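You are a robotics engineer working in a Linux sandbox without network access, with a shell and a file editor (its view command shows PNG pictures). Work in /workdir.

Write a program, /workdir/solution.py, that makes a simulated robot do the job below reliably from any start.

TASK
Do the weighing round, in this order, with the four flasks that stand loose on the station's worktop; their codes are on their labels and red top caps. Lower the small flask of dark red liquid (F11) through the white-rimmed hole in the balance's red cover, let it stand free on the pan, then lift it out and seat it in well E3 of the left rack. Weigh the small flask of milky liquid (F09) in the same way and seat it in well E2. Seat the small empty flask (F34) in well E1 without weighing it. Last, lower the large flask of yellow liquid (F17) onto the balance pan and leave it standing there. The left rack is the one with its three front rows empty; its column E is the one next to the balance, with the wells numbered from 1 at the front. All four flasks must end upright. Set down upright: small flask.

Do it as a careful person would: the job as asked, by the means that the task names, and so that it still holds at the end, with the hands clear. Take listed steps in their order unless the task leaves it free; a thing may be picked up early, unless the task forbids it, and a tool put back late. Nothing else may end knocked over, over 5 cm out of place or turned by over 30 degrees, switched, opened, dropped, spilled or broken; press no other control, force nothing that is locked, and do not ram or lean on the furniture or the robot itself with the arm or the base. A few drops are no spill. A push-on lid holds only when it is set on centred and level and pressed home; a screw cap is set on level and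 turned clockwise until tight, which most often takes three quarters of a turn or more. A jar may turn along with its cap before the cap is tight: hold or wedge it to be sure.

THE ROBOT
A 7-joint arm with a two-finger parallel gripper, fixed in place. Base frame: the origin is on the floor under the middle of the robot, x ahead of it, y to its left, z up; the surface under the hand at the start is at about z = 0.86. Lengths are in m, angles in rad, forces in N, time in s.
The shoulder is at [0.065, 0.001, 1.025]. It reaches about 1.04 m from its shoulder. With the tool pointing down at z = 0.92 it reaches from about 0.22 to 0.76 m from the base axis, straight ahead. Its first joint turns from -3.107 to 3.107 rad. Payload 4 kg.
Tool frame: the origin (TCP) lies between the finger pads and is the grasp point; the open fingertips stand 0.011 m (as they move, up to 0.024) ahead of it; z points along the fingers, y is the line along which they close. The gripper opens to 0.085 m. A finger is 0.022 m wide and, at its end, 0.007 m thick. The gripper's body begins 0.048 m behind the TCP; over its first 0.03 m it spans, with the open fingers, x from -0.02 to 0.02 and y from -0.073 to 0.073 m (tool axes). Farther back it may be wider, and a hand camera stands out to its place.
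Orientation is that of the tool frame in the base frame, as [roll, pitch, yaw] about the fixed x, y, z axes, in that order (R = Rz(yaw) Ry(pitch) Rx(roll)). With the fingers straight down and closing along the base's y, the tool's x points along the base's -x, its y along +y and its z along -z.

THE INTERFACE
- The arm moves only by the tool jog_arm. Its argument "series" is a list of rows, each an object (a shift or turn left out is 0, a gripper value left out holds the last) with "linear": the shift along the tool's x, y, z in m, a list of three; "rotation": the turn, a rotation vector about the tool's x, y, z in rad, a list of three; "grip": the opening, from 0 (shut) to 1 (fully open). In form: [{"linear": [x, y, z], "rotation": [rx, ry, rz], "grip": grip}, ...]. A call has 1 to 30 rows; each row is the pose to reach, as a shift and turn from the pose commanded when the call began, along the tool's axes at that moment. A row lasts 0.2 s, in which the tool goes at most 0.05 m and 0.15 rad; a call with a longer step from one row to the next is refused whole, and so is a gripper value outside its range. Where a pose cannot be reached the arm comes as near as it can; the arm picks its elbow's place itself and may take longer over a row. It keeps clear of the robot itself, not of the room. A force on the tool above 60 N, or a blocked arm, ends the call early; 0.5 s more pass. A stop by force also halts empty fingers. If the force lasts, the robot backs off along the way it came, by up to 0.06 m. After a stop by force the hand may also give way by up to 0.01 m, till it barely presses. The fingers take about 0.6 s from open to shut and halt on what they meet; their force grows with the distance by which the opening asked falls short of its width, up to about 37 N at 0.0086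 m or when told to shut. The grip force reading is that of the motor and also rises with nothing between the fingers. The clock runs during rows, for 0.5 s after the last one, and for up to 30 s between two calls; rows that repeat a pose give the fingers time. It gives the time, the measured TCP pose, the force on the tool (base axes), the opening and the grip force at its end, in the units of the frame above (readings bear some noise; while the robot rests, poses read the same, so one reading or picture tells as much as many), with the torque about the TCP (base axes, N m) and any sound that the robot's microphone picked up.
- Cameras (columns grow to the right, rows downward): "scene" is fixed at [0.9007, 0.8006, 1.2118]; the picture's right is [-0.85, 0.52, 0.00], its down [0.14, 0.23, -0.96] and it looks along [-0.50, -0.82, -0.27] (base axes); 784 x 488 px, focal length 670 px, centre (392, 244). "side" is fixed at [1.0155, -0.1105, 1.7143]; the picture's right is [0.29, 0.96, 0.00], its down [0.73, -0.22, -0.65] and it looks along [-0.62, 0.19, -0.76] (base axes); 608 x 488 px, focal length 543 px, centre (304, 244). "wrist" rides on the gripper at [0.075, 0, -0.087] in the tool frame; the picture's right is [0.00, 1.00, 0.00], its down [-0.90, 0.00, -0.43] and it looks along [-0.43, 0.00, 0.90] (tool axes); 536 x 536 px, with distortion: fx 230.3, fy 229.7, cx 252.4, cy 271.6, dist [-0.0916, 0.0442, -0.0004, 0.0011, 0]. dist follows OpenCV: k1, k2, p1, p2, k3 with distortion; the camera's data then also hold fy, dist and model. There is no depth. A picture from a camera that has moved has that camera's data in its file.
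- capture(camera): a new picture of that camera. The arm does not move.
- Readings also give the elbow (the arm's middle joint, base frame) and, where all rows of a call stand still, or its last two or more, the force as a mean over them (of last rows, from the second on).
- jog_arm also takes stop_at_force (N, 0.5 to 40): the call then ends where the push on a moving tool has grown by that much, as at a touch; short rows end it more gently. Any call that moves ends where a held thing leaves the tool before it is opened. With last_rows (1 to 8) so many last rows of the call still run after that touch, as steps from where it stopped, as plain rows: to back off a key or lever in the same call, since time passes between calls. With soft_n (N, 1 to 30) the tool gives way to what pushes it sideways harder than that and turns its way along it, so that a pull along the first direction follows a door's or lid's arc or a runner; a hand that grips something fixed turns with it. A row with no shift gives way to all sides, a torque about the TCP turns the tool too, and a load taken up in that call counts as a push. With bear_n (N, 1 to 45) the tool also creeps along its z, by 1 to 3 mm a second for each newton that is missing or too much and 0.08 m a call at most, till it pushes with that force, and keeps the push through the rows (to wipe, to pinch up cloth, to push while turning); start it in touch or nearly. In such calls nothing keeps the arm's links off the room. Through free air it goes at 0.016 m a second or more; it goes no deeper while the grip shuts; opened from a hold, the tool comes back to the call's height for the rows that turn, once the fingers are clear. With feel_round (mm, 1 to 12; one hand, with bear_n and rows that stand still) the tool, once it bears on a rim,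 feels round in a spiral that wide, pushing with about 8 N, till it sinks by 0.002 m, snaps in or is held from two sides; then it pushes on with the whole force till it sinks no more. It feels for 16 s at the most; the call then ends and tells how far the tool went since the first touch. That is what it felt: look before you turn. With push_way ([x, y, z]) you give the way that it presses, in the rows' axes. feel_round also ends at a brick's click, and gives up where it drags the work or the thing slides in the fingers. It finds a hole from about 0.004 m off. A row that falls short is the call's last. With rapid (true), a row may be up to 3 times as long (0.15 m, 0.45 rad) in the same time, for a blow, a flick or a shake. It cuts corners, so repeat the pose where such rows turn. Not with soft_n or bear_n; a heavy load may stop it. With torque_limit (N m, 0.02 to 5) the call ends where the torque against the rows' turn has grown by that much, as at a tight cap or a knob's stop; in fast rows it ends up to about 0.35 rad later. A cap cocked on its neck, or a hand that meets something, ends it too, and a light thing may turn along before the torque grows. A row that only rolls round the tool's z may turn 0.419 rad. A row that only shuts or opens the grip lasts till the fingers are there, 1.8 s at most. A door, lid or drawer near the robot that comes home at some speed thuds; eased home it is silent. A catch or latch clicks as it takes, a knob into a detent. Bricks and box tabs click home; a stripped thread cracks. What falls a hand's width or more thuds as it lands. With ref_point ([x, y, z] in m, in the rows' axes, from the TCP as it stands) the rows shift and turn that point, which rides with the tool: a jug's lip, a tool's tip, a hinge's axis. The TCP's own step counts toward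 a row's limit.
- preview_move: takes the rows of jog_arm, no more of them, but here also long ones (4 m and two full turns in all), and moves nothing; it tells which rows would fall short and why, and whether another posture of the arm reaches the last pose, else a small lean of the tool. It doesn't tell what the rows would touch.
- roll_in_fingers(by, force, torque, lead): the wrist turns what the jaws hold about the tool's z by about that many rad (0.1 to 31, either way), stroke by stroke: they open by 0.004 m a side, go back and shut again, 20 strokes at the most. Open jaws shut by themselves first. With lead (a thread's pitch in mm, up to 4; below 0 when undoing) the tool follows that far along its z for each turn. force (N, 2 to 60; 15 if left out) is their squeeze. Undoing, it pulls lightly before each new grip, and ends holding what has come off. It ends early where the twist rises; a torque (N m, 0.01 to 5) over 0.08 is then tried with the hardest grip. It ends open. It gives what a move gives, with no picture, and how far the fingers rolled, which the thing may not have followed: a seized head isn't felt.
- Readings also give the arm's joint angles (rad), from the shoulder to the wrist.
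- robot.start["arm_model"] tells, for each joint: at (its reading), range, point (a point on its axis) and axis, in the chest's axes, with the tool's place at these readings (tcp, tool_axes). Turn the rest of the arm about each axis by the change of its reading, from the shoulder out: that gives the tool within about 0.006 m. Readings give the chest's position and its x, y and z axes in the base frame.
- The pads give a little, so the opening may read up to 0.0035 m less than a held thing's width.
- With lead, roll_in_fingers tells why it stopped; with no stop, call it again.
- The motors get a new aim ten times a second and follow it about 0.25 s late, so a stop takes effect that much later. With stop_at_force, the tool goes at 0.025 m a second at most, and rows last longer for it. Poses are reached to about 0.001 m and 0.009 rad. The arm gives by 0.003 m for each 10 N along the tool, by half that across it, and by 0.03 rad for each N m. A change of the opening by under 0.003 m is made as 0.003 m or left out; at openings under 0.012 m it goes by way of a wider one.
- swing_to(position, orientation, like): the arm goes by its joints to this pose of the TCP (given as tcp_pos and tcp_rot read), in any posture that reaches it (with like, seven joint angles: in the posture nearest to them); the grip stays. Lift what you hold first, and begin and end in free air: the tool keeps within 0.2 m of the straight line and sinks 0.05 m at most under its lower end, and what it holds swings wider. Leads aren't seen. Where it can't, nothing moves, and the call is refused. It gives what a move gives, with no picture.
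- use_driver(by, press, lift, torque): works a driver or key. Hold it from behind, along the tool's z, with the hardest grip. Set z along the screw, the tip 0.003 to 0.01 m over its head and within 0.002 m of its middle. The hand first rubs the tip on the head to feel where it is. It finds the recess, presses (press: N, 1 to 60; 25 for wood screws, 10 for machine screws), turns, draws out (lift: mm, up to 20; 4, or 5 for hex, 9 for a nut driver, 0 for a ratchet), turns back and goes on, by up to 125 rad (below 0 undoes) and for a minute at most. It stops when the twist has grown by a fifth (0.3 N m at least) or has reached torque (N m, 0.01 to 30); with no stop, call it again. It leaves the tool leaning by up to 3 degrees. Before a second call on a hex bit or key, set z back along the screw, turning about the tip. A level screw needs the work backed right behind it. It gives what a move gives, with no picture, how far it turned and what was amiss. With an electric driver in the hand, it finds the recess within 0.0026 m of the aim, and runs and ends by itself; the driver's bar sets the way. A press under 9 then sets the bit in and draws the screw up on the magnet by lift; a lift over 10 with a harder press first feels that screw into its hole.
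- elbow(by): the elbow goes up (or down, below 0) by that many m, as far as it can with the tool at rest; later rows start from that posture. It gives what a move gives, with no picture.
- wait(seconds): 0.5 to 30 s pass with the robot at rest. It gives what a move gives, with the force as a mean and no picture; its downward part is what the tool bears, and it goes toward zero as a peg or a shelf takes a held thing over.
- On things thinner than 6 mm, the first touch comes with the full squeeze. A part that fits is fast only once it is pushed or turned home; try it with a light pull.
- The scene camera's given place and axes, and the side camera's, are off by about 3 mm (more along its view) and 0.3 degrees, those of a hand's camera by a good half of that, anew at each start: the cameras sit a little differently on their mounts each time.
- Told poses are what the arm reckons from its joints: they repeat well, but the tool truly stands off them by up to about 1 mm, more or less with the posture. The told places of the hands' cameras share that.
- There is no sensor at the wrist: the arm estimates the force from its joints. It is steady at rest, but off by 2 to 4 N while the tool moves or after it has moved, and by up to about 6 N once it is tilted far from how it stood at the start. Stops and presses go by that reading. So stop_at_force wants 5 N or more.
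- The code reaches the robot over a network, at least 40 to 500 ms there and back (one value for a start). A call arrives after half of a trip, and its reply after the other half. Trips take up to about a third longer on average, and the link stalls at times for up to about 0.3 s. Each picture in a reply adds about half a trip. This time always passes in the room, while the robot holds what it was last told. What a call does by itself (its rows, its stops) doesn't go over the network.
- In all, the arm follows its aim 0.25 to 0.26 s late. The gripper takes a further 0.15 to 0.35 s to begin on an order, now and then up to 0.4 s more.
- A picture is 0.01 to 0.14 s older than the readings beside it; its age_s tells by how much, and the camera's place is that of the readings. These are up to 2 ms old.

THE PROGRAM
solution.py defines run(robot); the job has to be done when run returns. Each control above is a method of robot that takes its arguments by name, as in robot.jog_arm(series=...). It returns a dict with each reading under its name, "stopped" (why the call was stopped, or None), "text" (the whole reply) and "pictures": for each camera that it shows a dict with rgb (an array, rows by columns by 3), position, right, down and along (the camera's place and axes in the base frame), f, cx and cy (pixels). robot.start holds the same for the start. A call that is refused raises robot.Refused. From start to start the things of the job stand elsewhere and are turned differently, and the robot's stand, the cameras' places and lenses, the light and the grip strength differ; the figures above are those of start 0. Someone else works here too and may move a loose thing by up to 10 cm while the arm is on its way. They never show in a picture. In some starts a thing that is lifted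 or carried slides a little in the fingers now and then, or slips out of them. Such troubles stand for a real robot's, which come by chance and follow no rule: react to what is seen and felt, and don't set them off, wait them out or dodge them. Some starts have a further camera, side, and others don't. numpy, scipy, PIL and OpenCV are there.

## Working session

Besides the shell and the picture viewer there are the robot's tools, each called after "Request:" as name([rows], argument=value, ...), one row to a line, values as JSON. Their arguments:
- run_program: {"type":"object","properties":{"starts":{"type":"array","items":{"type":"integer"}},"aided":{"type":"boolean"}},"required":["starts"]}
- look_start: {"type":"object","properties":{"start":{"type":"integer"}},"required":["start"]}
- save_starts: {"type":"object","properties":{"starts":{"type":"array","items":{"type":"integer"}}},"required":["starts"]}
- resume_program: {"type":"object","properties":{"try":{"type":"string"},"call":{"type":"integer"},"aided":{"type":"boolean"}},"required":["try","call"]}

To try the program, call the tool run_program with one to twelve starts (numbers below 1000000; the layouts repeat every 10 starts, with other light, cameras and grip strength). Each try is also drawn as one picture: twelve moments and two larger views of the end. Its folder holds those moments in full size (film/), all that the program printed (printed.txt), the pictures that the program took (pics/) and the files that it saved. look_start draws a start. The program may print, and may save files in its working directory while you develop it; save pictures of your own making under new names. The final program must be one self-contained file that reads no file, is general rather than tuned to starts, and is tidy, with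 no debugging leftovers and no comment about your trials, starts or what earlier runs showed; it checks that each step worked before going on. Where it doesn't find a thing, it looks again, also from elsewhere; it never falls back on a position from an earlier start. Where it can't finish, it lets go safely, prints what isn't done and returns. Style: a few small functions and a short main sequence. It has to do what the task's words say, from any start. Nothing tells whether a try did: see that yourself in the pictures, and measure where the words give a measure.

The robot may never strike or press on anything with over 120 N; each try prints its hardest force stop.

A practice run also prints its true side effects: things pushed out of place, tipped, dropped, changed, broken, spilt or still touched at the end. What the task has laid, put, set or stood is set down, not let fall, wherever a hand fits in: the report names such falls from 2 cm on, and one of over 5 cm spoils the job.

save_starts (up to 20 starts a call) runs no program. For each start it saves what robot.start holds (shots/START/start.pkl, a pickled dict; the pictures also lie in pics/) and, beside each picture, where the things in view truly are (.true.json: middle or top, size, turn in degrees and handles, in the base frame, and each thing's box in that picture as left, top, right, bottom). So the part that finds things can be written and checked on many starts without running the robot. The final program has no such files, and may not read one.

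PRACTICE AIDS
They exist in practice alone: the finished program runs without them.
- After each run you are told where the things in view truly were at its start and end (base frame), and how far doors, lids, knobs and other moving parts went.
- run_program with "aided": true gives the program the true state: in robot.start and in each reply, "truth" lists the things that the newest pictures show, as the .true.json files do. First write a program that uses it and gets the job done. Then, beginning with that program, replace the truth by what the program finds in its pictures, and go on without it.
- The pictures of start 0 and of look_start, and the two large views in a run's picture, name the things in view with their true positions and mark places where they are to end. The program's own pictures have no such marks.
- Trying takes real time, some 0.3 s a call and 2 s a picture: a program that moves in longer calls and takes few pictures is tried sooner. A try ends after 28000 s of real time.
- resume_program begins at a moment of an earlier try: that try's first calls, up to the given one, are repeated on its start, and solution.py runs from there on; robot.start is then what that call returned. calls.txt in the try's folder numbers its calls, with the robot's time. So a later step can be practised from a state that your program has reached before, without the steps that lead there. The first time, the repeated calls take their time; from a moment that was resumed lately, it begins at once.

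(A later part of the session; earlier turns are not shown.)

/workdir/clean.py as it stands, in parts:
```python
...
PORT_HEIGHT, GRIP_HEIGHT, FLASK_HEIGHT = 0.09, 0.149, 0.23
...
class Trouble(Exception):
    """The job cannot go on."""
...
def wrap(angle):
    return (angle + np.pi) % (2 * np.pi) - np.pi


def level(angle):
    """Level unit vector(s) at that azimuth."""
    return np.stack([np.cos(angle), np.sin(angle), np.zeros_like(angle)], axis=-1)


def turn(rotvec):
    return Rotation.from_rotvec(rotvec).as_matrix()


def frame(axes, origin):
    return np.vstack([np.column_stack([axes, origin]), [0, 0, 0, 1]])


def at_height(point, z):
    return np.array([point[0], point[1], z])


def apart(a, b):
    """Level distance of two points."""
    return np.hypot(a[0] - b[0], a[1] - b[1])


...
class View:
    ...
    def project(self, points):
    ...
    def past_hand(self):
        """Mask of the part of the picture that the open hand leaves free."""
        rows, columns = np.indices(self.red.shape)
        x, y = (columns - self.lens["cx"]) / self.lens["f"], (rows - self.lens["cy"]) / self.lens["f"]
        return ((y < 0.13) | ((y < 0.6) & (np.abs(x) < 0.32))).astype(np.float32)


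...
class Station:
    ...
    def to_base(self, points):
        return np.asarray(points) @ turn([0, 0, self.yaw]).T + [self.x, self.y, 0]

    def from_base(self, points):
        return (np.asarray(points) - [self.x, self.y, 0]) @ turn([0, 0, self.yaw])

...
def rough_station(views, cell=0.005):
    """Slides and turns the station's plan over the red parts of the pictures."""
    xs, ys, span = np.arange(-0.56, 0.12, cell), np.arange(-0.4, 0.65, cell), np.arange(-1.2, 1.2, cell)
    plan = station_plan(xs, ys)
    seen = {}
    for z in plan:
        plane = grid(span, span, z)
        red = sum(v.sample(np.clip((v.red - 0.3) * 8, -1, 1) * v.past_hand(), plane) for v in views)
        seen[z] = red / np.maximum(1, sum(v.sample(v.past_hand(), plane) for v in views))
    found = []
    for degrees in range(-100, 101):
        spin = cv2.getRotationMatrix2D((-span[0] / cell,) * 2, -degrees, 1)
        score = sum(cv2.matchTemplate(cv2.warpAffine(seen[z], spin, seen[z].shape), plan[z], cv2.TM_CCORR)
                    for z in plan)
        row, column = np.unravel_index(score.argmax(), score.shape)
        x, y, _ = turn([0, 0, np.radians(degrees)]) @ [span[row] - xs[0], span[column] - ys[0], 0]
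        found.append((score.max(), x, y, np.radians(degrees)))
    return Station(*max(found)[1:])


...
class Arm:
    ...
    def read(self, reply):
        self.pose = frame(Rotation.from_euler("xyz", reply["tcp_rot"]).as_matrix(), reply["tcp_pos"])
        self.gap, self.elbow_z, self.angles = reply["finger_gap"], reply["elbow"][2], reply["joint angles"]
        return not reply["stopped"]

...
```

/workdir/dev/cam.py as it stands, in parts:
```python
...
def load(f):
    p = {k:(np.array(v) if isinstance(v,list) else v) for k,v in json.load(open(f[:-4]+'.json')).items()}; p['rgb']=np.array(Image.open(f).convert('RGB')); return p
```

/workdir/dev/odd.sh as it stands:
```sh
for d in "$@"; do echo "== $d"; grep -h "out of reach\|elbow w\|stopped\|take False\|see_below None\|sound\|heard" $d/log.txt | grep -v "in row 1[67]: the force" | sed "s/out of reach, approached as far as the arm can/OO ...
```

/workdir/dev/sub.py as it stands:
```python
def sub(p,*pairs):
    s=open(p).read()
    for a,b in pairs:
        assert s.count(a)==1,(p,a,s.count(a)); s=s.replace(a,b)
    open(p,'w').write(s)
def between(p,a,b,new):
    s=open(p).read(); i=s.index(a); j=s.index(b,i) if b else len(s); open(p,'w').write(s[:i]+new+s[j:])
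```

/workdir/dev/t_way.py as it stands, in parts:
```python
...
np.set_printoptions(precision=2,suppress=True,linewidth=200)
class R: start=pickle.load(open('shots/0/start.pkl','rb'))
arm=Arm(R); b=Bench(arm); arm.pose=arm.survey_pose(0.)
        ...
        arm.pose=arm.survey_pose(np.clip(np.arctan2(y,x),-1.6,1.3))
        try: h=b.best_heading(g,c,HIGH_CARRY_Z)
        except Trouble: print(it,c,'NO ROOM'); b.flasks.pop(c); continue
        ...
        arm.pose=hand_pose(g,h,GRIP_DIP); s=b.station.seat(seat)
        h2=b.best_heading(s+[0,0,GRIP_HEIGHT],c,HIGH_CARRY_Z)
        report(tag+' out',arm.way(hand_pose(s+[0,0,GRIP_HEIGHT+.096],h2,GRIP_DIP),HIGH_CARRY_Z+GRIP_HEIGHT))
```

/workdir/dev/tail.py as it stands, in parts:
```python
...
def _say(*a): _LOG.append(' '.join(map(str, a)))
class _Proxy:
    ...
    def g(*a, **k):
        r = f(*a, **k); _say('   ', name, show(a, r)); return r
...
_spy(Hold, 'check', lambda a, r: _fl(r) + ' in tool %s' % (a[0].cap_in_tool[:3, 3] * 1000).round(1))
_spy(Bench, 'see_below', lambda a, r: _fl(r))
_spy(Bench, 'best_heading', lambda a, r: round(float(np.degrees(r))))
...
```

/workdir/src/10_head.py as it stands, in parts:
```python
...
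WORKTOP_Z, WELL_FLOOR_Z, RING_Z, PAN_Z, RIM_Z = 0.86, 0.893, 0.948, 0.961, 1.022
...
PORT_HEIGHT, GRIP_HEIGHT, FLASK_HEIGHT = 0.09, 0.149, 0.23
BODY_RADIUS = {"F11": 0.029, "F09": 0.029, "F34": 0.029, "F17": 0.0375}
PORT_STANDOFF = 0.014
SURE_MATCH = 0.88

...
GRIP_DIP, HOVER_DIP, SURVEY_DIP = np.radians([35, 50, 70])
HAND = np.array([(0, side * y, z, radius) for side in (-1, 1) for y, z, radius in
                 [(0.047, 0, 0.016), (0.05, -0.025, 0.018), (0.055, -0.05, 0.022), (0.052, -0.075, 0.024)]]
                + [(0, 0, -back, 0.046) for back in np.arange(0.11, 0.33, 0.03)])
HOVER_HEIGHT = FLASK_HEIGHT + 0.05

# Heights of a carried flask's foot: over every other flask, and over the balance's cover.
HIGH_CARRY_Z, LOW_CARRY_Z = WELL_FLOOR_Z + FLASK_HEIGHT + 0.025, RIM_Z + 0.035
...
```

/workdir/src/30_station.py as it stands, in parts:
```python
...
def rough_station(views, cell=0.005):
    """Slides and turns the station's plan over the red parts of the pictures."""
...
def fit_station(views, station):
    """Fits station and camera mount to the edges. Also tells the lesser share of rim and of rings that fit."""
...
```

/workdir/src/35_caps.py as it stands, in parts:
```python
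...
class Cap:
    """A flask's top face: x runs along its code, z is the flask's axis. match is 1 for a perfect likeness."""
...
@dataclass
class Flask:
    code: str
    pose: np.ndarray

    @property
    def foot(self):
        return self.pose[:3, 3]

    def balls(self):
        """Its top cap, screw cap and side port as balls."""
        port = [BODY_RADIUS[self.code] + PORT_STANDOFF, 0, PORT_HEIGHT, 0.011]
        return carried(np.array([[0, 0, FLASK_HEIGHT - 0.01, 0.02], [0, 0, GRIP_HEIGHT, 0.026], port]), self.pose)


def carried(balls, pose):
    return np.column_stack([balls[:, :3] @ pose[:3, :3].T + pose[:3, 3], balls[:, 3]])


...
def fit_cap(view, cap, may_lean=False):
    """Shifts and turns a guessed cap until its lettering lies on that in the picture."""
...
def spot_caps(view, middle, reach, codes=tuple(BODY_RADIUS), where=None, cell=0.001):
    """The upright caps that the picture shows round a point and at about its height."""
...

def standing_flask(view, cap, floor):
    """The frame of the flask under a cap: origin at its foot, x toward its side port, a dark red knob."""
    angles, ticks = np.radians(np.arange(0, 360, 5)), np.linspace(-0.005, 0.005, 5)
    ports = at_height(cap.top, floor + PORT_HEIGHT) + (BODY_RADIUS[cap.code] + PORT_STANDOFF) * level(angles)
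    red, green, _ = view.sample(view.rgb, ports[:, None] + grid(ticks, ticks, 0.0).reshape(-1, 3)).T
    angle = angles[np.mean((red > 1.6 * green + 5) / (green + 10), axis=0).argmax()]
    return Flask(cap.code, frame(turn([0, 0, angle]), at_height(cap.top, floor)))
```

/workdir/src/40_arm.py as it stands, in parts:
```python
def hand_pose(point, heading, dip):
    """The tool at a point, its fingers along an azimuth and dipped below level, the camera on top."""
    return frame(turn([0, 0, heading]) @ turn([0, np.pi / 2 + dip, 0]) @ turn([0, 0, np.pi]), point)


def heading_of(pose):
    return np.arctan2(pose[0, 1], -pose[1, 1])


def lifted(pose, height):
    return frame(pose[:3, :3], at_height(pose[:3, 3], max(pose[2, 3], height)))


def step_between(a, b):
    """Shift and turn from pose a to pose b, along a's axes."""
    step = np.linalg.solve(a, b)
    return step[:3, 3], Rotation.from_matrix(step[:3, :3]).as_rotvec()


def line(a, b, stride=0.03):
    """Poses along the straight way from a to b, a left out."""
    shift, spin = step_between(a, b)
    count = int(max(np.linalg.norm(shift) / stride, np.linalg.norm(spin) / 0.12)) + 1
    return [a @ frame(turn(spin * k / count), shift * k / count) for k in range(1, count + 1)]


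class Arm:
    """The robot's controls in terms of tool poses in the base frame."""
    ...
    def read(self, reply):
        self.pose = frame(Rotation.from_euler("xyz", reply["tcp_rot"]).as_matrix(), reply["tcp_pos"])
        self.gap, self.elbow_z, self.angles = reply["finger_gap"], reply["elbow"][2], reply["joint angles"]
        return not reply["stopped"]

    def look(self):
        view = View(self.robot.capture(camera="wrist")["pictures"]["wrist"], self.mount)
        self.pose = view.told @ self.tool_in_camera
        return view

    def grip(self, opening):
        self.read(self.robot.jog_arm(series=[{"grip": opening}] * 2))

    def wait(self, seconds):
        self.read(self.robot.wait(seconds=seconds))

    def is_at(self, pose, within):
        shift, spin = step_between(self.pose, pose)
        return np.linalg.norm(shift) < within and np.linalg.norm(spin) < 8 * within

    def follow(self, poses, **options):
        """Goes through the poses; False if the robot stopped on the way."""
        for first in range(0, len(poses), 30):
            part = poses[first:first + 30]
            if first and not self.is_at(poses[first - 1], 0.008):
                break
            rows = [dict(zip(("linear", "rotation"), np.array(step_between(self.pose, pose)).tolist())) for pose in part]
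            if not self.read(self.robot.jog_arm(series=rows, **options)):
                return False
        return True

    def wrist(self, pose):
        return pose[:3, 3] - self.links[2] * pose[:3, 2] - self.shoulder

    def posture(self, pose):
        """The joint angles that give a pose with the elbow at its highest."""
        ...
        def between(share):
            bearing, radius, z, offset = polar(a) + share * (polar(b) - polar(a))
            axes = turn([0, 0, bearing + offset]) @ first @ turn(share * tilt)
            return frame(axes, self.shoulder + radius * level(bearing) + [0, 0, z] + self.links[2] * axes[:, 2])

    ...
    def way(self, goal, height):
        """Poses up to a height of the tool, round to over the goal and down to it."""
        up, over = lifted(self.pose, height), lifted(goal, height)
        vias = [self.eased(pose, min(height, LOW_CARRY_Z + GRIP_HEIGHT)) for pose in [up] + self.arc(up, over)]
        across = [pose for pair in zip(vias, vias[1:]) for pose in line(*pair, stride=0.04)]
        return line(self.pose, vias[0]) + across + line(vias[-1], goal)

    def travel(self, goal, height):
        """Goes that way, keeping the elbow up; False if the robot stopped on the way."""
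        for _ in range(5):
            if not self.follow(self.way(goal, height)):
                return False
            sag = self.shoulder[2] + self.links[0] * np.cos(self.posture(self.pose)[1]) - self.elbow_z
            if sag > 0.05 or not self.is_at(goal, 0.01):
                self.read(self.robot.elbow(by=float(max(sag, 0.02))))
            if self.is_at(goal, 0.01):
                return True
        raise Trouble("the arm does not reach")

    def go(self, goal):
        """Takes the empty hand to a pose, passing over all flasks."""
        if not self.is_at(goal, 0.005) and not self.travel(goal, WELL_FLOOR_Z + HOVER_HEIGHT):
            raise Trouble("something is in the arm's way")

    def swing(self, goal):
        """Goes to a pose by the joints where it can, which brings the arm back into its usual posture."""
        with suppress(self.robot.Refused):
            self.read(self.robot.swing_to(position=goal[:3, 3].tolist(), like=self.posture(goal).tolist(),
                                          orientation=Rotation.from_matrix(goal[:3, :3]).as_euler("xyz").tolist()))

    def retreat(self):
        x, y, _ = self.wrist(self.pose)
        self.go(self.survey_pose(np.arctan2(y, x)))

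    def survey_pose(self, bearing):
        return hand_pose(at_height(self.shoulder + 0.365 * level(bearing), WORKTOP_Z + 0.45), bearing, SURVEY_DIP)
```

View /workdir/runs/006_start34/film.png

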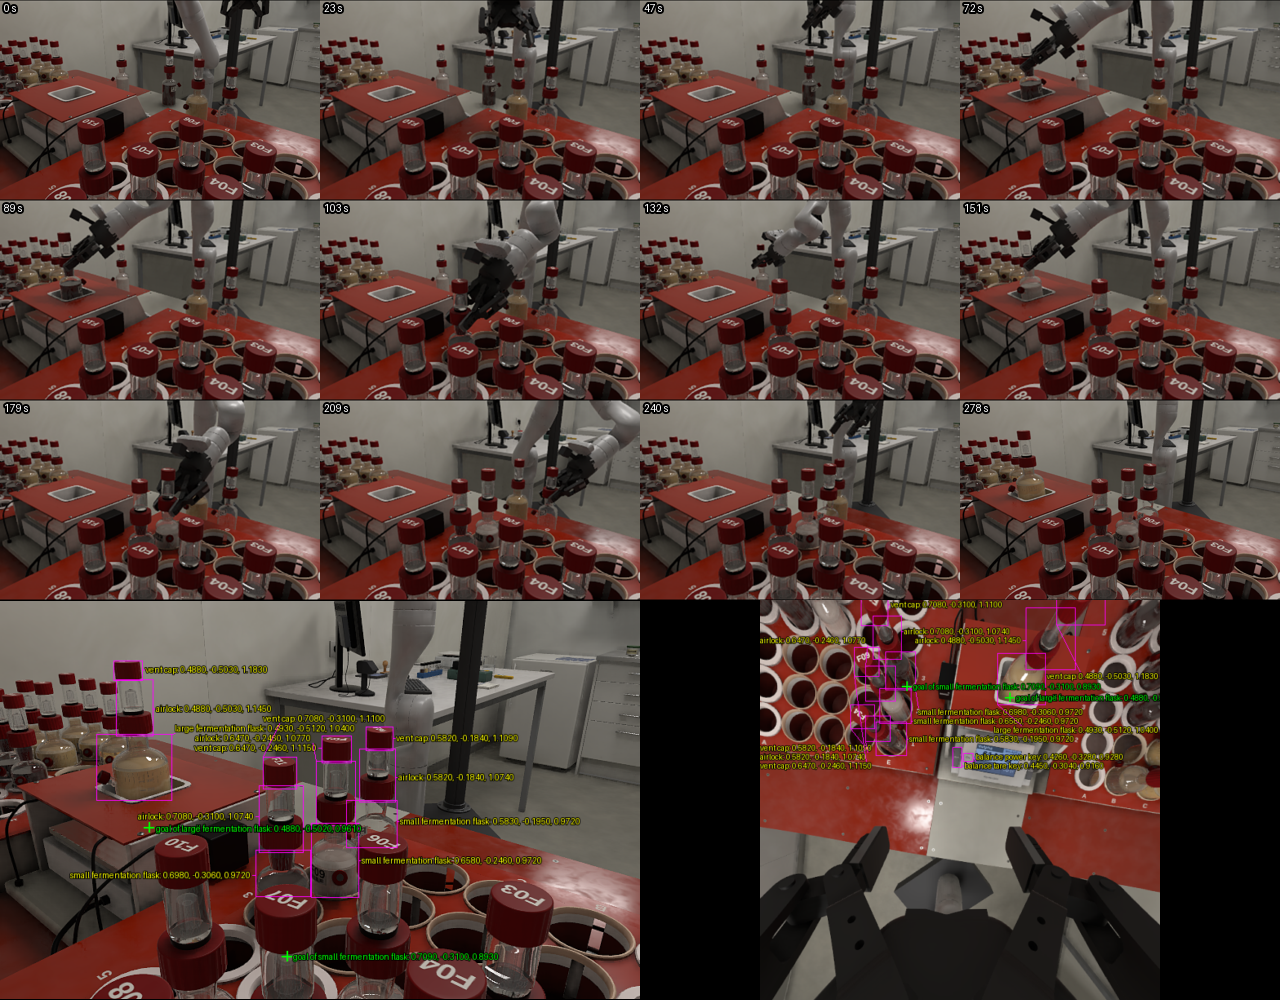

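```bash
cd /workdir && python3 - <<'E'
import sys; sys.path.insert(0,'dev')
from sub import *
sub('src/10_head.py',('''PORT_STANDOFF = 0.014
''','''SCREW_CAP_WIDTH, PORT_STANDOFF = 0.0435, 0.014
'''),('''HOVER_HEIGHT = FLASK_HEIGHT + 0.05
''','''HOVER_HEIGHT = FLASK_HEIGHT + 0.05
SEARCH_BEARINGS = np.linspace(-1.6, 1.3, 9)
'''))
sub('src/35_caps.py',('''    def balls(self):''','''    @property
    def is_loose(self):
        return self.foot[2] < WELL_FLOOR_Z - 0.01

    @property
    def carry_z(self):
        return HIGH_CARRY_Z if self.is_loose else LOW_CARRY_Z

    def stands_in(self, seat):
        return abs(self.foot[2] - seat[2]) < 0.005 and apart(self.foot, seat) < 0.043 - BODY_RADIUS[self.code]

    def balls(self):'''))
between('src/40_arm.py','    def follow(','    def wrist(','''    def follow(self, poses, **options):
        """Goes through the poses as far as the arm reaches; False if the robot stopped on the way."""
        steps = np.array([step_between(self.pose, pose) for pose in poses[:30]]).tolist()
        rows = [{"linear": shift, "rotation": spin} for shift, spin in steps]
        if not self.read(self.robot.jog_arm(series=rows, **options)):
            return False
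        return len(poses) <= 30 or not self.is_at(poses[29], 0.01) or self.follow(poses[29:], **options)

    def bearing(self, point):
        return np.arctan2(point[1] - self.shoulder[1], point[0] - self.shoulder[0])

''')
between('src/40_arm.py','    def travel(','    def go(','''    def travel(self, goal, height):
        """Goes that way, keeping the elbow up; False if the robot stopped on the way."""
        for attempt in range(5):
            if attempt == 3 and self.pose[2, 3] > height - 0.04:
                self.swing(lifted(goal, height + 0.03))
            if not self.follow(self.way(goal, height)):
                return False
            sag = self.shoulder[2] + self.links[0] * np.cos(self.posture(self.pose)[1]) - self.elbow_z
            if sag > 0.05 or not self.is_at(goal, 0.01):
                self.read(self.robot.elbow(by=float(max(sag, 0.02))))
            if self.is_at(goal, 0.01):
                return True
        raise Trouble("the arm does not reach")

''')
sub('src/40_arm.py',('''    def is_at(self''','''    def holds_screw_cap(self):
        return abs(self.gap - SCREW_CAP_WIDTH) < 0.005

    def is_at(self'''),('''    def survey_pose(self, bearing):
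''','''    def survey_pose(self, bearing):
        bearing = np.clip(bearing, SEARCH_BEARINGS[0], SEARCH_BEARINGS[-1])
'''))
E
cat > src/50_job.py <<'E'


def room(balls, obstacles):
    """The least gap between balls that come straight down and the obstacles."""
    offsets = balls[:, None, :3] - obstacles[None, :, :3]
    offsets[..., 2] = np.maximum(offsets[..., 2], 0)
    return np.min(np.linalg.norm(offsets, axis=-1) - balls[:, None, 3] - obstacles[None, :, 3], initial=1.0)


class Hold:
    """A flask between the fingers, followed by the code on its cap."""

    def __init__(self, arm, flask, cap):
        self.arm, self.code, self.as_found = arm, flask.code, flask
        self.flask_in_cap = np.linalg.solve(frame(cap.axes, cap.top), flask.pose)
        self.cap_in_tool = np.linalg.solve(arm.pose, frame(cap.axes, cap.top))

    def flask(self, tool):
        return Flask(self.code, tool @ self.cap_in_tool @ self.flask_in_cap)

    def tool_for(self, foot, heading):
        """The tool pose that holds the flask upright with its foot at a point."""
        usual = hand_pose(np.zeros(3), heading, GRIP_DIP)
        flask = self.flask(usual)
        righting = Rotation.align_vectors([[0, 0, 1]], [flask.pose[:3, 2]])[0].as_matrix()
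        return frame(righting @ usual[:3, :3], foot - righting @ flask.foot)

    def see_cap(self):
        """The held flask's cap, where it was or further down."""
        view = self.arm.look()
        guess = self.arm.pose @ self.cap_in_tool
        cap = fit_cap(view, Cap(self.code, guess[:3, 3], guess[:3, :3]), may_lean=True)
        for sunk in (0, 0.005, 0.011, 0.018, 0.027, 0.038, 0.05, 0.065, 0.08):
            if cap.match < 0.95:
                others = spot_caps(view, guess[:3, 3] - [0, 0, sunk], 0.03, [self.code])
                cap = max([cap] + [fit_cap(view, other, may_lean=True) for other in others], key=lambda c: c.match)
        return cap

    def check(self):
        """Sees how the flask hangs now; raises Slipped if it is gone or has slid back to where it stood."""
        if self.arm.gap < 0.008:
            raise Slipped
        cap = self.see_cap()
        if cap.match > SURE_MATCH:
            self.cap_in_tool = np.linalg.solve(self.arm.pose, frame(cap.axes, cap.top))
        flask = self.flask(self.arm.pose)
        if not self.arm.holds_screw_cap() and flask.stands_in(self.as_found.foot):
            raise Slipped
        return flask

    def carry(self, foot, heading):
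        """Lifts the flask straight up and takes it over everything in its way, until its foot is at a point."""
        self.arm.follow(line(self.arm.pose, lifted(self.arm.pose, LOW_CARRY_Z + GRIP_HEIGHT)))
        self.check()
        for _ in range(2):
            height = self.tool_for(at_height(foot, self.as_found.carry_z), heading)[2, 3]
            arrived = self.arm.travel(self.tool_for(foot, heading), height)
            flask = self.check()
            if arrived:
                return flask
            if self.arm.holds_screw_cap():
                break
        raise Trouble(f"something is in the way of {self.code}")

    def set_down(self, seat, heading):
        """Carries the flask over a seat, then centres and lowers it until it stands."""
        arm, over = self.arm, seat + [0, 0, LOW_CARRY_Z - PAN_Z]
        flask, stops = self.carry(over, heading), 0
        for _ in range(12):
            height, off, lean = flask.foot[2] - seat[2], apart(flask.foot, seat), np.linalg.norm(flask.pose[:2, 2])
            if height < 0.003 and off < 0.005 and lean < 0.03:
                return
            if stops == 2:
                arm.follow(line(arm.pose, self.tool_for(over, heading), 0.01))
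                stops = 0
            elif off > 0.003 or lean > 0.02:
                arm.follow(line(arm.pose, self.tool_for(seat + [0, 0, max(height, 0.006)], heading), 0.005))
            else:
                near, home = (self.tool_for(seat + [0, 0, z], heading) for z in (min(height, 0.008), -0.002))
                stops += not arm.follow(line(arm.pose, near, 0.01) + line(near, home, 0.0013), stop_at_force=6)
            flask = self.check()
        raise Trouble(f"{self.code} does not go down")


class Bench:
    """What is known of the station and its flasks, and the handling of them."""

    def __init__(self, arm):
        self.arm, self.station, self.hold = arm, None, None
        self.flasks, self.failed_grips = {}, []

    def look_from(self, pose):
        self.arm.go(pose)
        return self.arm.look()

    def find_station(self):
        """Finds the station from high up, then measures it from close over the rack and the balance."""
        arm, views = self.arm, []
        arm.follow(line(arm.pose, lifted(arm.pose, WORKTOP_Z + 0.35)))
        arm.swing(arm.survey_pose(-0.7))
        for bearings, aside in (((-0.7, 0.0, 0.7), 0.0), ((1.2, -1.3), 0.06), ((-0.35, 0.35), -0.06)):
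            surveys = [self.look_from(arm.survey_pose(bearing)) for bearing in bearings]
            views += surveys
            self.station, _, share = fit_station(views, rough_station(views))
            if share < 0.2:
                continue
            for name in ("E1", "pan"):
                below = at_height(self.station.seat(name), WELL_FLOOR_Z) + aside * level(self.station.yaw + np.pi / 2)
                heading = self.best_heading(below + [0, 0, 0.05])
                views.append(self.look_from(hand_pose(below + [0, 0, HOVER_HEIGHT], heading, HOVER_DIP)))
            self.station, arm.mount, share = fit_station(views, self.station)
            if share > 0.35:
                for view in surveys:
                    self.note_flasks(view)
                return
        raise Trouble("the balance and the left rack were not found")

    def enter(self, flask):
        self.flasks = {code: other for code, other in self.flasks.items() if apart(other.foot, flask.foot) > 0.04}
        self.flasks[flask.code] = flask
        return flask

    def note_flasks(self, view):
        """Enters the flasks that a picture shows standing on the worktop and gives their codes."""
        depth = view.position[2] - WORKTOP_Z - FLASK_HEIGHT
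        caps = spot_caps(view, view.position - [0, 0, depth], depth, where=self.station.on_worktop)
        for cap in caps:
            ray = cap.top - view.position
            cap.top = view.position - ray * depth / ray[2]
            self.enter(standing_flask(view, cap, WORKTOP_Z))
        return {cap.code for cap in caps}

    def search(self, code):
        """Looks for a flask where it last stood, then all over the worktop; gives the codes seen."""
        last = self.arm.bearing(self.flasks[code].foot) if code in self.flasks else self.station.yaw
        seen = set()
        for bearing in [last, *sorted(SEARCH_BEARINGS, key=lambda other: abs(other - last))]:
            if code not in seen:
                seen |= self.note_flasks(self.look_from(self.arm.survey_pose(bearing)))
        return seen

    def survey(self, code):
        """Sees anew where a loose flask and its neighbours stand."""
        seen = self.search(code)
        if code not in seen:
            raise Trouble(f"{code} is not standing on the worktop")
        flask = self.flasks[code]
        for name in BODY_RADIUS:
            other = self.flasks.get(name)
            if name not in seen and (other is None or (other.is_loose and apart(other.foot, flask.foot) < 0.35)):
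                seen |= self.search(name)
        return self.enter(flask)

    def find_at(self, code, place, heading):
        """The flask, if a close look shows it standing at or near that place."""
        for dip in (HOVER_DIP, GRIP_DIP):
            view = self.look_from(hand_pose(place + [0, 0, HOVER_HEIGHT], heading, dip))
            for cap in spot_caps(view, place + [0, 0, FLASK_HEIGHT], 0.04):
                if cap.code == code and abs(cap.top[2] - place[2] - FLASK_HEIGHT) < 0.012:
                    return self.enter(standing_flask(view, cap, place[2]))
        return None

    def best_heading(self, place, code=None, carry_z=LOW_CARRY_Z):
        """The azimuth that leaves the hand, and a held flask's side port, most room and suits the arm."""
        flasks = np.reshape([flask.balls() for flask in self.flasks.values() if flask.code != code], (-1, 4))
        obstacles, grip_point = np.vstack([flasks, self.station.obstacles()]), place + [0, 0, GRIP_HEIGHT]

        def cost(heading):
            pose = hand_pose(grip_point, heading, GRIP_DIP)
            poses = [pose, lifted(pose, carry_z + GRIP_HEIGHT)]
            gap = room(carried(HAND, pose), obstacles)
            tight = 2000 * max(0, 0.045 - gap) ** 2 + 3000 * max(0, 0.006 - gap)
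            if self.hold:
                tight += 6000 * max(0, 0.02 - room(self.hold.flask(pose).balls()[2:], flasks)) ** 2
            else:
                poses.append(hand_pose(place + [0, 0, HOVER_HEIGHT], heading, HOVER_DIP))
            detour = np.abs(wrap(heading - np.array([self.arm.bearing(place), heading_of(self.arm.pose)]))) @ [0.2, 0.1]
            failures = sum(apart(at, place) < 0.02 and abs(wrap(way - heading)) < 0.2 for at, way in self.failed_grips)
            return tight + sum(map(self.arm.strain, poses)) + detour + failures

        heading = min(np.radians(np.arange(-180, 180, 5)), key=cost)
        if room(carried(HAND, hand_pose(grip_point, heading, GRIP_DIP)), obstacles) < 0:
            raise Trouble("there is no room for the hand")
        return heading

    def close_round(self, flask, heading):
        """Lowers the open hand round a flask, centres it and grips the screw cap; None if that fails."""
        arm = self.arm
        over, around = (hand_pose(flask.foot + [0, 0, z], heading, GRIP_DIP) for z in (FLASK_HEIGHT + 0.035, GRIP_HEIGHT))
        clear = arm.follow(line(arm.pose, over)) and arm.follow(line(arm.pose, around, 0.01), stop_at_force=10)
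        for within in (0.0025, 0.003, 0.004):
            view = arm.look()
            caps = spot_caps(view, flask.foot + [0, 0, FLASK_HEIGHT], 0.01, [flask.code])
            if not clear or not caps or apart(caps[0].top, flask.foot) > 0.012:
                break
            flask.pose[:2, 3] = caps[0].top[:2]
            around = hand_pose(flask.foot + [0, 0, GRIP_HEIGHT], heading, GRIP_DIP)
            if arm.is_at(around, within):
                hold = Hold(arm, flask, fit_cap(view, caps[0], may_lean=True))
                arm.grip(0)
                return hold if arm.holds_screw_cap() else None
            clear = arm.follow(line(arm.pose, around), stop_at_force=10)
        return None

    def take(self, flask):
        """Gets hold of a standing flask; False if it is not there any more or the grip fails."""
        heading = self.best_heading(flask.foot, flask.code, flask.carry_z)
        if flask.is_loose or abs(self.arm.angles[2]) > 1.3:
            self.arm.retreat()
            self.arm.swing(hand_pose(flask.foot + [0, 0, HOVER_HEIGHT + 0.04], heading, HOVER_DIP))
        seen = self.find_at(flask.code, flask.foot, heading)
        if seen and apart(seen.foot, flask.foot) < 0.02:
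            self.hold = self.close_round(seen, heading)
            if not self.hold:
                self.failed_grips.append((seen.foot, heading))
                self.let_go(seen.foot)
        return self.hold is not None

    def let_go(self, place):
        """Opens the hand and lifts it straight off whatever stands at that place."""
        self.arm.grip(1)
        self.hold = None
        if self.arm.gap < 0.07:
            self.arm.wait(1.0)
        if not self.arm.follow(line(self.arm.pose, lifted(self.arm.pose, place[2] + HOVER_HEIGHT))):
            raise Trouble("the hand is caught")

    def put(self, seat):
        """Stands the held flask in a seat and lets go. Gives the flask as it is seen afterwards, or None."""
        flask, place = self.hold.as_found, seat
        try:
            self.hold.set_down(seat, self.best_heading(seat, flask.code, flask.carry_z))
        except Slipped:
            print(f"{flask.code} slipped out of the fingers")
            place = min(seat, flask.foot, key=lambda point: apart(point, self.arm.pose[:3, 3]))
        self.let_go(place)
        if apart(place, self.arm.pose[:3, 3]) > 0.05:
            return None
        return self.find_at(flask.code, place, heading_of(self.arm.pose))

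    def bring(self, code, name):
        """Stands a flask in a seat, wherever it is now, and sees that it is there."""
        seat, flask = self.station.seat(name), self.flasks.get(code)
        for _ in range(6):
            if flask is None or flask.is_loose:
                flask = self.survey(code)
            if self.take(flask):
                flask = self.put(seat)
            if flask and flask.stands_in(seat):
                return
        raise Trouble(f"{code} could not be brought to its place")

    def withdraw(self):
        """Puts back whatever the hand still holds and takes the hand away from the station."""
        if self.hold:
            self.put(self.hold.as_found.foot)
        self.arm.retreat()


def run(robot):
    steps = [("F11", "pan"), ("F11", "E3"), ("F09", "pan"), ("F09", "E2"), ("F34", "E1"), ("F17", "pan")]
    bench = Bench(Arm(robot))
    try:
        bench.find_station()
        while steps:
            bench.bring(*steps[0])
            if steps.pop(0)[1] == "pan":
                bench.arm.wait(1.0)
    except (Trouble, robot.Refused) as trouble:
        print(f"Stopped: {trouble}. Not done: " + ", ".join(f"{code} to {seat}" for code, seat in steps))
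    try:
        bench.withdraw()
    except (Trouble, robot.Refused) as trouble:
        print(f"The hand could not be withdrawn: {trouble}")
E
sed -i "s/_spy(Bench, 'see_below'/_spy(Bench, 'find_at'/" dev/tail.py; sed -i 's/see_below None/find_at None/' dev/odd.sh; ./build.sh; python3 -c "
import scipy; print(scipy.__version__)
from scipy.spatial.transform import Rotation as R
print(R.align_vectors([[0,0,1]],[[0.1,0.05,0.99]])[0].as_rotvec())"; awk 'length>120{print FILENAME": "FNR": "length}' src/*.py
```

```text
840 solution.py
1.16.1
[ 0.05029197 -0.10058394  0.        ]
src/50_job.py: 189: 122
```

```bash
cd /workdir && python3 - <<'E'
import sys; sys.path.insert(0,'dev')
from sub import *
between('src/50_job.py','    def find_at(','    def best_heading(','''    def confirm(self, flask, heading):
        """The flask anew, if a close look shows it standing about there; else None."""
        for tilt in (0.0, -0.17):
            view = self.look_from(hover_pose(flask, heading, tilt))
            for cap in spot_caps(view, flask.foot + [0, 0, FLASK_HEIGHT], 0.04):
                if cap.code == flask.code and abs(cap.top[2] - flask.foot[2] - FLASK_HEIGHT) < 0.012:
                    if flask.is_loose:
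                        return self.enter(loose_flask(view, cap))
                    return self.enter(flask.moved_to(at_height(cap.top, flask.foot[2])))
        return None

''')
between('src/50_job.py','    def best_heading(','    def close_round(','''    def best_heading(self, flask):
        """The azimuth for a flask's place that leaves the hand and the side port most room and suits the arm."""
        others = np.reshape([other.balls() for other in self.flasks.values() if other.code != flask.code], (-1, 4))
        obstacles, grip_point = np.vstack([others, self.station.obstacles()]), flask.foot + [0, 0, GRIP_HEIGHT]
        handy = np.array([self.arm.bearing(flask.foot), heading_of(self.arm.pose)])
        failed = np.array([heading for place, heading in self.failed_grips if apart(place, flask.foot) < 0.02])

        def cost(heading):
            pose = hand_pose(grip_point, heading, GRIP_DIP)
            gap = room(carried(HAND, pose), obstacles)
            tight = 2000 * max(0, 0.045 - gap) ** 2 + 3000 * max(0, 0.006 - gap)
            if self.hold:
                tight += 6000 * max(0, 0.02 - room(self.hold.flask(pose).balls()[2:], others)) ** 2
                poses = [pose, lifted(pose, self.hold.as_found.carry_z + GRIP_HEIGHT)]
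            else:
                poses = [pose, lifted(pose, flask.carry_z + GRIP_HEIGHT), hover_pose(flask, heading)]
            detour = np.abs(wrap(heading - handy)) @ [0.2, 0.1]
            return tight + sum(map(self.arm.strain, poses)) + detour + np.sum(np.abs(wrap(heading - failed)) < 0.2)

        heading = min(np.radians(np.arange(-180, 180, 5)), key=cost)
        if room(carried(HAND, hand_pose(grip_point, heading, GRIP_DIP)), obstacles) < 0:
            raise Trouble("there is no room for the hand")
        return heading

''')
between('src/50_job.py','    def put(','    def bring(','''    def put(self, seat):
        """Stands the held flask in a seat and lets go. Gives the flask as it is seen afterwards, or None."""
        arm, hold, place = self.arm, self.hold, seat
        try:
            hold.set_down(seat, self.best_heading(hold.as_found.moved_to(seat)))
        except Slipped:
            print(f"{hold.code} slipped out of the fingers")
            place = min(seat, hold.as_found.foot, key=lambda point: apart(point, arm.pose[:3, 3]))
        self.let_go(place)
        if apart(place, arm.pose[:3, 3]) > 0.05:
            return None
        return self.confirm(hold.flask(arm.pose).moved_to(place), heading_of(arm.pose))

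''')
sub('src/50_job.py',('''                heading = self.best_heading(below + [0, 0, 0.05])
                views.append(self.look_from(hand_pose(below + [0, 0, HOVER_HEIGHT], heading, HOVER_DIP)))''','''                views.append(self.look_from(hand_pose(below + [0, 0, HOVER_HEIGHT], arm.bearing(below), HOVER_DIP)))'''),
('standing_flask(view, cap, WORKTOP_Z)','loose_flask(view, cap)'),
('self.best_heading(flask.foot, flask.code, flask.carry_z)','self.best_heading(flask)'),
('self.arm.swing(hand_pose(flask.foot + [0, 0, HOVER_HEIGHT + 0.04], heading, HOVER_DIP))','self.arm.swing(lifted(hover_pose(flask, heading), flask.foot[2] + HOVER_HEIGHT + 0.04))'),
('self.find_at(flask.code, flask.foot, heading)','self.confirm(flask, heading)'),
('''        over, around = (hand_pose(flask.foot + [0, 0, z], heading, GRIP_DIP) for z in (FLASK_HEIGHT + 0.035, GRIP_HEIGHT))
''','''        around = hand_pose(flask.foot + [0, 0, GRIP_HEIGHT], heading, GRIP_DIP)
        over = lifted(around, flask.foot[2] + FLASK_HEIGHT + 0.035)
'''),
('''class Hold:''','''def hover_pose(flask, heading, tilt=0.0):
    """The hand over a flask. Over a loose one it dips further, so that the camera sees all round it."""
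    return hand_pose(flask.foot + [0, 0, HOVER_HEIGHT], heading, (HOVER_DIP if flask.is_loose else GRIP_DIP) + tilt)


class Hold:'''))
sub('src/35_caps.py',('''    def stands_in(self''','''    def moved_to(self, foot):
        return Flask(self.code, frame(self.pose[:3, :3], foot))

    def stands_in(self'''),
('def standing_flask(view, cap, floor):','def loose_flask(view, cap):'),
('''"""The frame of the flask under a cap: origin at its foot, x toward its side port, a dark red knob."""''','''"""The flask that stands on the worktop under a cap; its side port shows as a dark red knob."""'''),
('floor + PORT_HEIGHT','WORKTOP_Z + PORT_HEIGHT'),('at_height(cap.top, floor)','at_height(cap.top, WORKTOP_Z)'),
('''class Flask:
''','''class Flask:
    """A flask's frame has its origin at the foot, x toward the side port and z up the axis."""
'''))
E
sed -i "s/_spy(Bench, 'find_at'/_spy(Bench, 'confirm'/" dev/tail.py; sed -i 's/find_at None/confirm None/' dev/odd.sh
cat > dev/ex3.py <<'E'
_done = set()
def _once(k):
    if k in _done: return False
    _done.add(k); _say('  INJECT', k); return True
_survey, _close, _grip, _set = Bench.survey, Bench.close_round, Arm.grip, Hold.set_down
def survey(self, code):
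    f = _survey(self, code)
    if code == 'F11' and _once('stale place 6 cm'): f.pose[0, 3] += 0.06
    return f
def close_round(self, flask, heading):
    self.arm.code = flask.code
    if flask.code == 'F11' and _once('stale place 14 mm'): flask.pose[:3, 3] -= 0.014 * level(heading)
    return _close(self, flask, heading)
def grip(self, opening):
    if opening == 0 and self.code == 'F09' and _once('hangs 9 mm lower, turned 4 deg'):
        self.follow(line(self.pose, lifted(self.pose, self.pose[2, 3] + 0.009) @ frame(turn([0, 0.07, 0]), [0, 0, 0])))
    _grip(self, opening)
def set_down(self, seat, heading):
    arm = self.arm
    for code, up in (('F34', 0.11), ('F17', 0.068)):
        if self.code == code and _once('left standing, fingers shut %.3f higher' % up):
            _grip(arm, 1); arm.follow(line(arm.pose, lifted(arm.pose, arm.pose[2, 3] + up))); _grip(arm, 0); self.check()
    return _set(self, seat, heading)
Bench.survey, Bench.close_round, Arm.grip, Hold.set_down = survey, close_round, grip, set_down
E
./build.sh dev dev/ex3.py; python3 -m pyflakes clean.py 2>&1 | head; awk 'length>120{print FILENAME": "FNR": "length}' src/*.py
sed -i 's/h=b.best_heading(g,c,HIGH_CARRY_Z)/h=b.best_heading(b.flasks[c])/; s/h2=b.best_heading(s+\[0,0,GRIP_HEIGHT\],c,HIGH_CARRY_Z)/h2=b.best_heading(Flask(c,frame(np.eye(3),s)))/' dev/t_way.py; python3 dev/t_way.py 5 0
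```

```text
876 solution.py
python3.13: No module named pyflakes
4 F17 [ 0.34 -0.06] rho 0.29 h 50 in  mast 0.147 rho 0.29 min [-0.94 -0.13  0.    1.09 -0.68  1.44  0.  ] max [-0.2  -0.03  0.    1.9  -0.    1.74  1.89] [0.03 0.11] 13
```

```bash
cd /workdir && cat > dev/mock.py <<'E'
import sys,pickle,numpy as np
sys.path.insert(0,'.')
import clean as C
from clean import *
S=pickle.load(open('shots/0/start.pkl','rb'))
class Mock:
    class Refused(Exception): pass
    def __init__(s,seed):
        s.rng=rng=np.random.default_rng(seed); s.start=S; s.a=Arm(s); s.pose=s.a.pose; s.gap=.085; s.held=None; s.n=0; s.ev=[]; s.seq=[]
        s.st=[Station(.7,-.01,0),Station(.75,.04,0),Station(.75,-.06,0),Station(.8,-.01,0),Station(.487,-.502,-np.pi/4),Station(.8,.04,0)][seed%6]; s.f={}
        for c,(lo,hi) in dict(F11=(-.1,.1),F09=(-.25,-.1),F34=(.25,.42),F17=(.1,.25)).items():
            while True:
                p=s.st.to_base([rng.uniform(-.45,-.28),rng.uniform(lo,hi),.86])
                if all(apart(p,f[:3,3])>.1 for f in s.f.values()):break
            s.f[c]=frame(turn([0,0,rng.uniform(0,6)]),p)
    def reply(s,stop=None):
        s.n+=1; q=s.a.posture(s.pose)
        return dict(tcp_pos=s.pose[:3,3].copy(),tcp_rot=Rotation.from_matrix(s.pose[:3,:3]).as_euler('xyz'),finger_gap=s.gap,elbow=[0,0,1.025+.42*np.cos(q[1])],stopped=stop,**{'joint angles':q})
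    def ok(s,p):
        q=s.a.posture(p); return .035<q[3]<2.53 and q[5]<2.15
    def floor(s,p):
        for n in ('pan','E1','E2','E3'):
            if apart(p,s.st.seat(n))<.012: return s.st.seat(n)[2],n
        return .86,'top'
    def jog_arm(s,series,**k):
        assert 1<=len(series)<=30
        p0=s.pose
        for r in series:
            if 'grip' in r:
                if r['grip']==1:
                    if s.held:
                        f=s.f[s.held]; z,n=s.floor(f[:3,3]); s.seq.append((s.held,n))
                        if abs(f[2,3]-z)>.004: s.ev.append('DROP %.3f'%(f[2,3]-z))
                        f[2,3]=z
                    s.held=None; s.gap=.085
                elif not s.held:
                    s.gap=0
                    for c,f in s.f.items():
                        if np.linalg.norm(f[:3,3]+[0,0,.149]-s.pose[:3,3])<.008: s.held=c; s.gap=.0435; s.rel=np.linalg.solve(s.pose,f); s.z0=f[2,3]; s.slip=s.rng.random()<.15
                continue
            p=p0@frame(turn(r['rotation']),r['linear']); d,w=np.linalg.norm(step_between(s.pose,p),axis=1)
            assert d<=.05 and w<=.15,(d,w)
            if not s.ok(p): s.ev.append('OOR %s %s'%(p[:3,3].round(2),s.a.posture(p).round(2))); break
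            s.pose=p
            if s.held:
                if s.rng.random()<.004: s.rel=np.linalg.solve(p,frame(np.eye(3),[0,0,-.005])@p@s.rel); s.ev.append('slide')
                f=s.f[s.held]=p@s.rel; z,_=s.floor(f[:3,3])
                if f[2,3]<z-.001: f[2,3]=z; s.rel=np.linalg.solve(p,f); return s.reply('force')
                if s.slip and f[2,3]>s.z0+.02: f[2,3]=s.z0; s.held=None; s.gap=0; s.ev.append('slip'); return s.reply('left')
            elif s.rng.random()<.004:
                c=s.rng.choice(list(s.f)); f=s.f[c]; q=f[:3,3]+s.rng.uniform(.03,.1)*level(s.rng.uniform(0,6.3)); x=s.st.from_base(q)[0]
                if f[2,3]<.87 and -.46<x<-.28 and all(apart(q,g[:3,3])>.085 for k,g in s.f.items() if k!=c): f[:3,3]=q; s.ev.append('move')
        return s.reply()
    def swing_to(s,position,orientation,like):
        p=frame(Rotation.from_euler('xyz',orientation).as_matrix(),position)
        if not s.ok(p): raise s.Refused('no')
        s.pose=p; return s.reply()
    def elbow(s,by): return s.reply()
    def wait(s,seconds): return s.reply()
    def capture(s,camera):
        c=s.pose@np.linalg.inv(s.a.tool_in_camera)
        return dict(pictures=dict(wrist=dict(S['pictures']['wrist'],right=c[:3,0],down=c[:3,1],along=c[:3,2],position=c[:3,3])))
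    def cap(s,c): f=s.f[c]; return Cap(c,f[:3,3]+.23*f[:3,2],f[:3,:3].copy(),.99)
    def spot(s,view,middle,reach,codes=tuple(BODY_RADIUS),where=None):
        out=[]
        for c in map(s.cap,codes):
            u,v=view.project(c.top).round().astype(int)
            if abs(c.top-middle)[:2].max()<reach+.005 and abs(c.top[2]-middle[2])<.03 and 10<u<526 and 10<v<526 and view.past_hand()[v,u] and (not where or where(c.top)): out.append(c)
        return out
    def fit(s,view,cap,may_lean=False):
        c=s.cap(cap.code); return c if np.linalg.norm(c.top-cap.top)<.003 else cap
want=[('F11','pan'),('F11','E3'),('F09','pan'),('F09','E2'),('F34','E1'),('F17','pan')]; good=0; ev=[]
for seed in range(int(sys.argv[1]),int(sys.argv[2])):
    m=Mock(seed); C.spot_caps,C.fit_cap=m.spot,m.fit; C.rough_station=lambda v:m.st; C.fit_station=lambda v,s:(m.st,np.zeros(6),.8)
    C.loose_flask=lambda v,c:Flask(c.code,m.f[c.code].copy())
    run(m); ok=m.seq==want and not any(e[0] in 'DO' for e in m.ev); good+=ok; ev+=m.ev
    if not ok: print(seed,m.seq==want,m.n,list(dict.fromkeys(m.ev)),{c:f[:3,3].round(2).tolist() for c,f in m.f.items()})
print('good',good,{e:ev.count(e) for e in ('move','slip','slide')})
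E
time python3 dev/mock.py 0 36
```

```text
F17 slipped out of the fingers
F09 slipped out of the fingers
F11 slipped out of the fingers
F11 slipped out of the fingers
F09 slipped out of the fingers
F17 slipped out of the fingers
F09 slipped out of the fingers
F09 slipped out of the fingers
F09 slipped out of the fingers
F11 slipped out of the fingers
F09 slipped out of the fingers
F17 slipped out of the fingers
F17 slipped out of the fingers
F09 slipped out of the fingers
F11 slipped out of the fingers
F17 slipped out of the fingers
F17 slipped out of the fingers
F11 slipped out of the fingers
F09 slipped out of the fingers
F09 slipped out of the fingers
F11 slipped out of the fingers
F34 slipped out of the fingers
F34 slipped out of the fingers
F11 slipped out of the fingers
F09 slipped out of the fingers
F11 slipped out of the fingers
F11 slipped out of the fingers
F09 slipped out of the fingers
F09 slipped out of the fingers
F11 slipped out of the fingers
F09 slipped out of the fingers
F09 slipped out of the fingers
F17 slipped out of the fingers
F11 slipped out of the fingers
F09 slipped out of the fingers
F09 slipped out of the fingers
F17 slipped out of the fingers
F11 slipped out of the fingers
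F34 slipped out of the fingers
F17 slipped out of the fingers
F11 slipped out of the fingers
F11 slipped out of the fingers
F09 slipped out of the fingers
F09 slipped out of the fingers
F17 slipped out of the fingers
good 36 {'move': 14, 'slip': 45, 'slide': 43}
real	0m41.022s
user	0m40.586s
sys	0m0.632s
```

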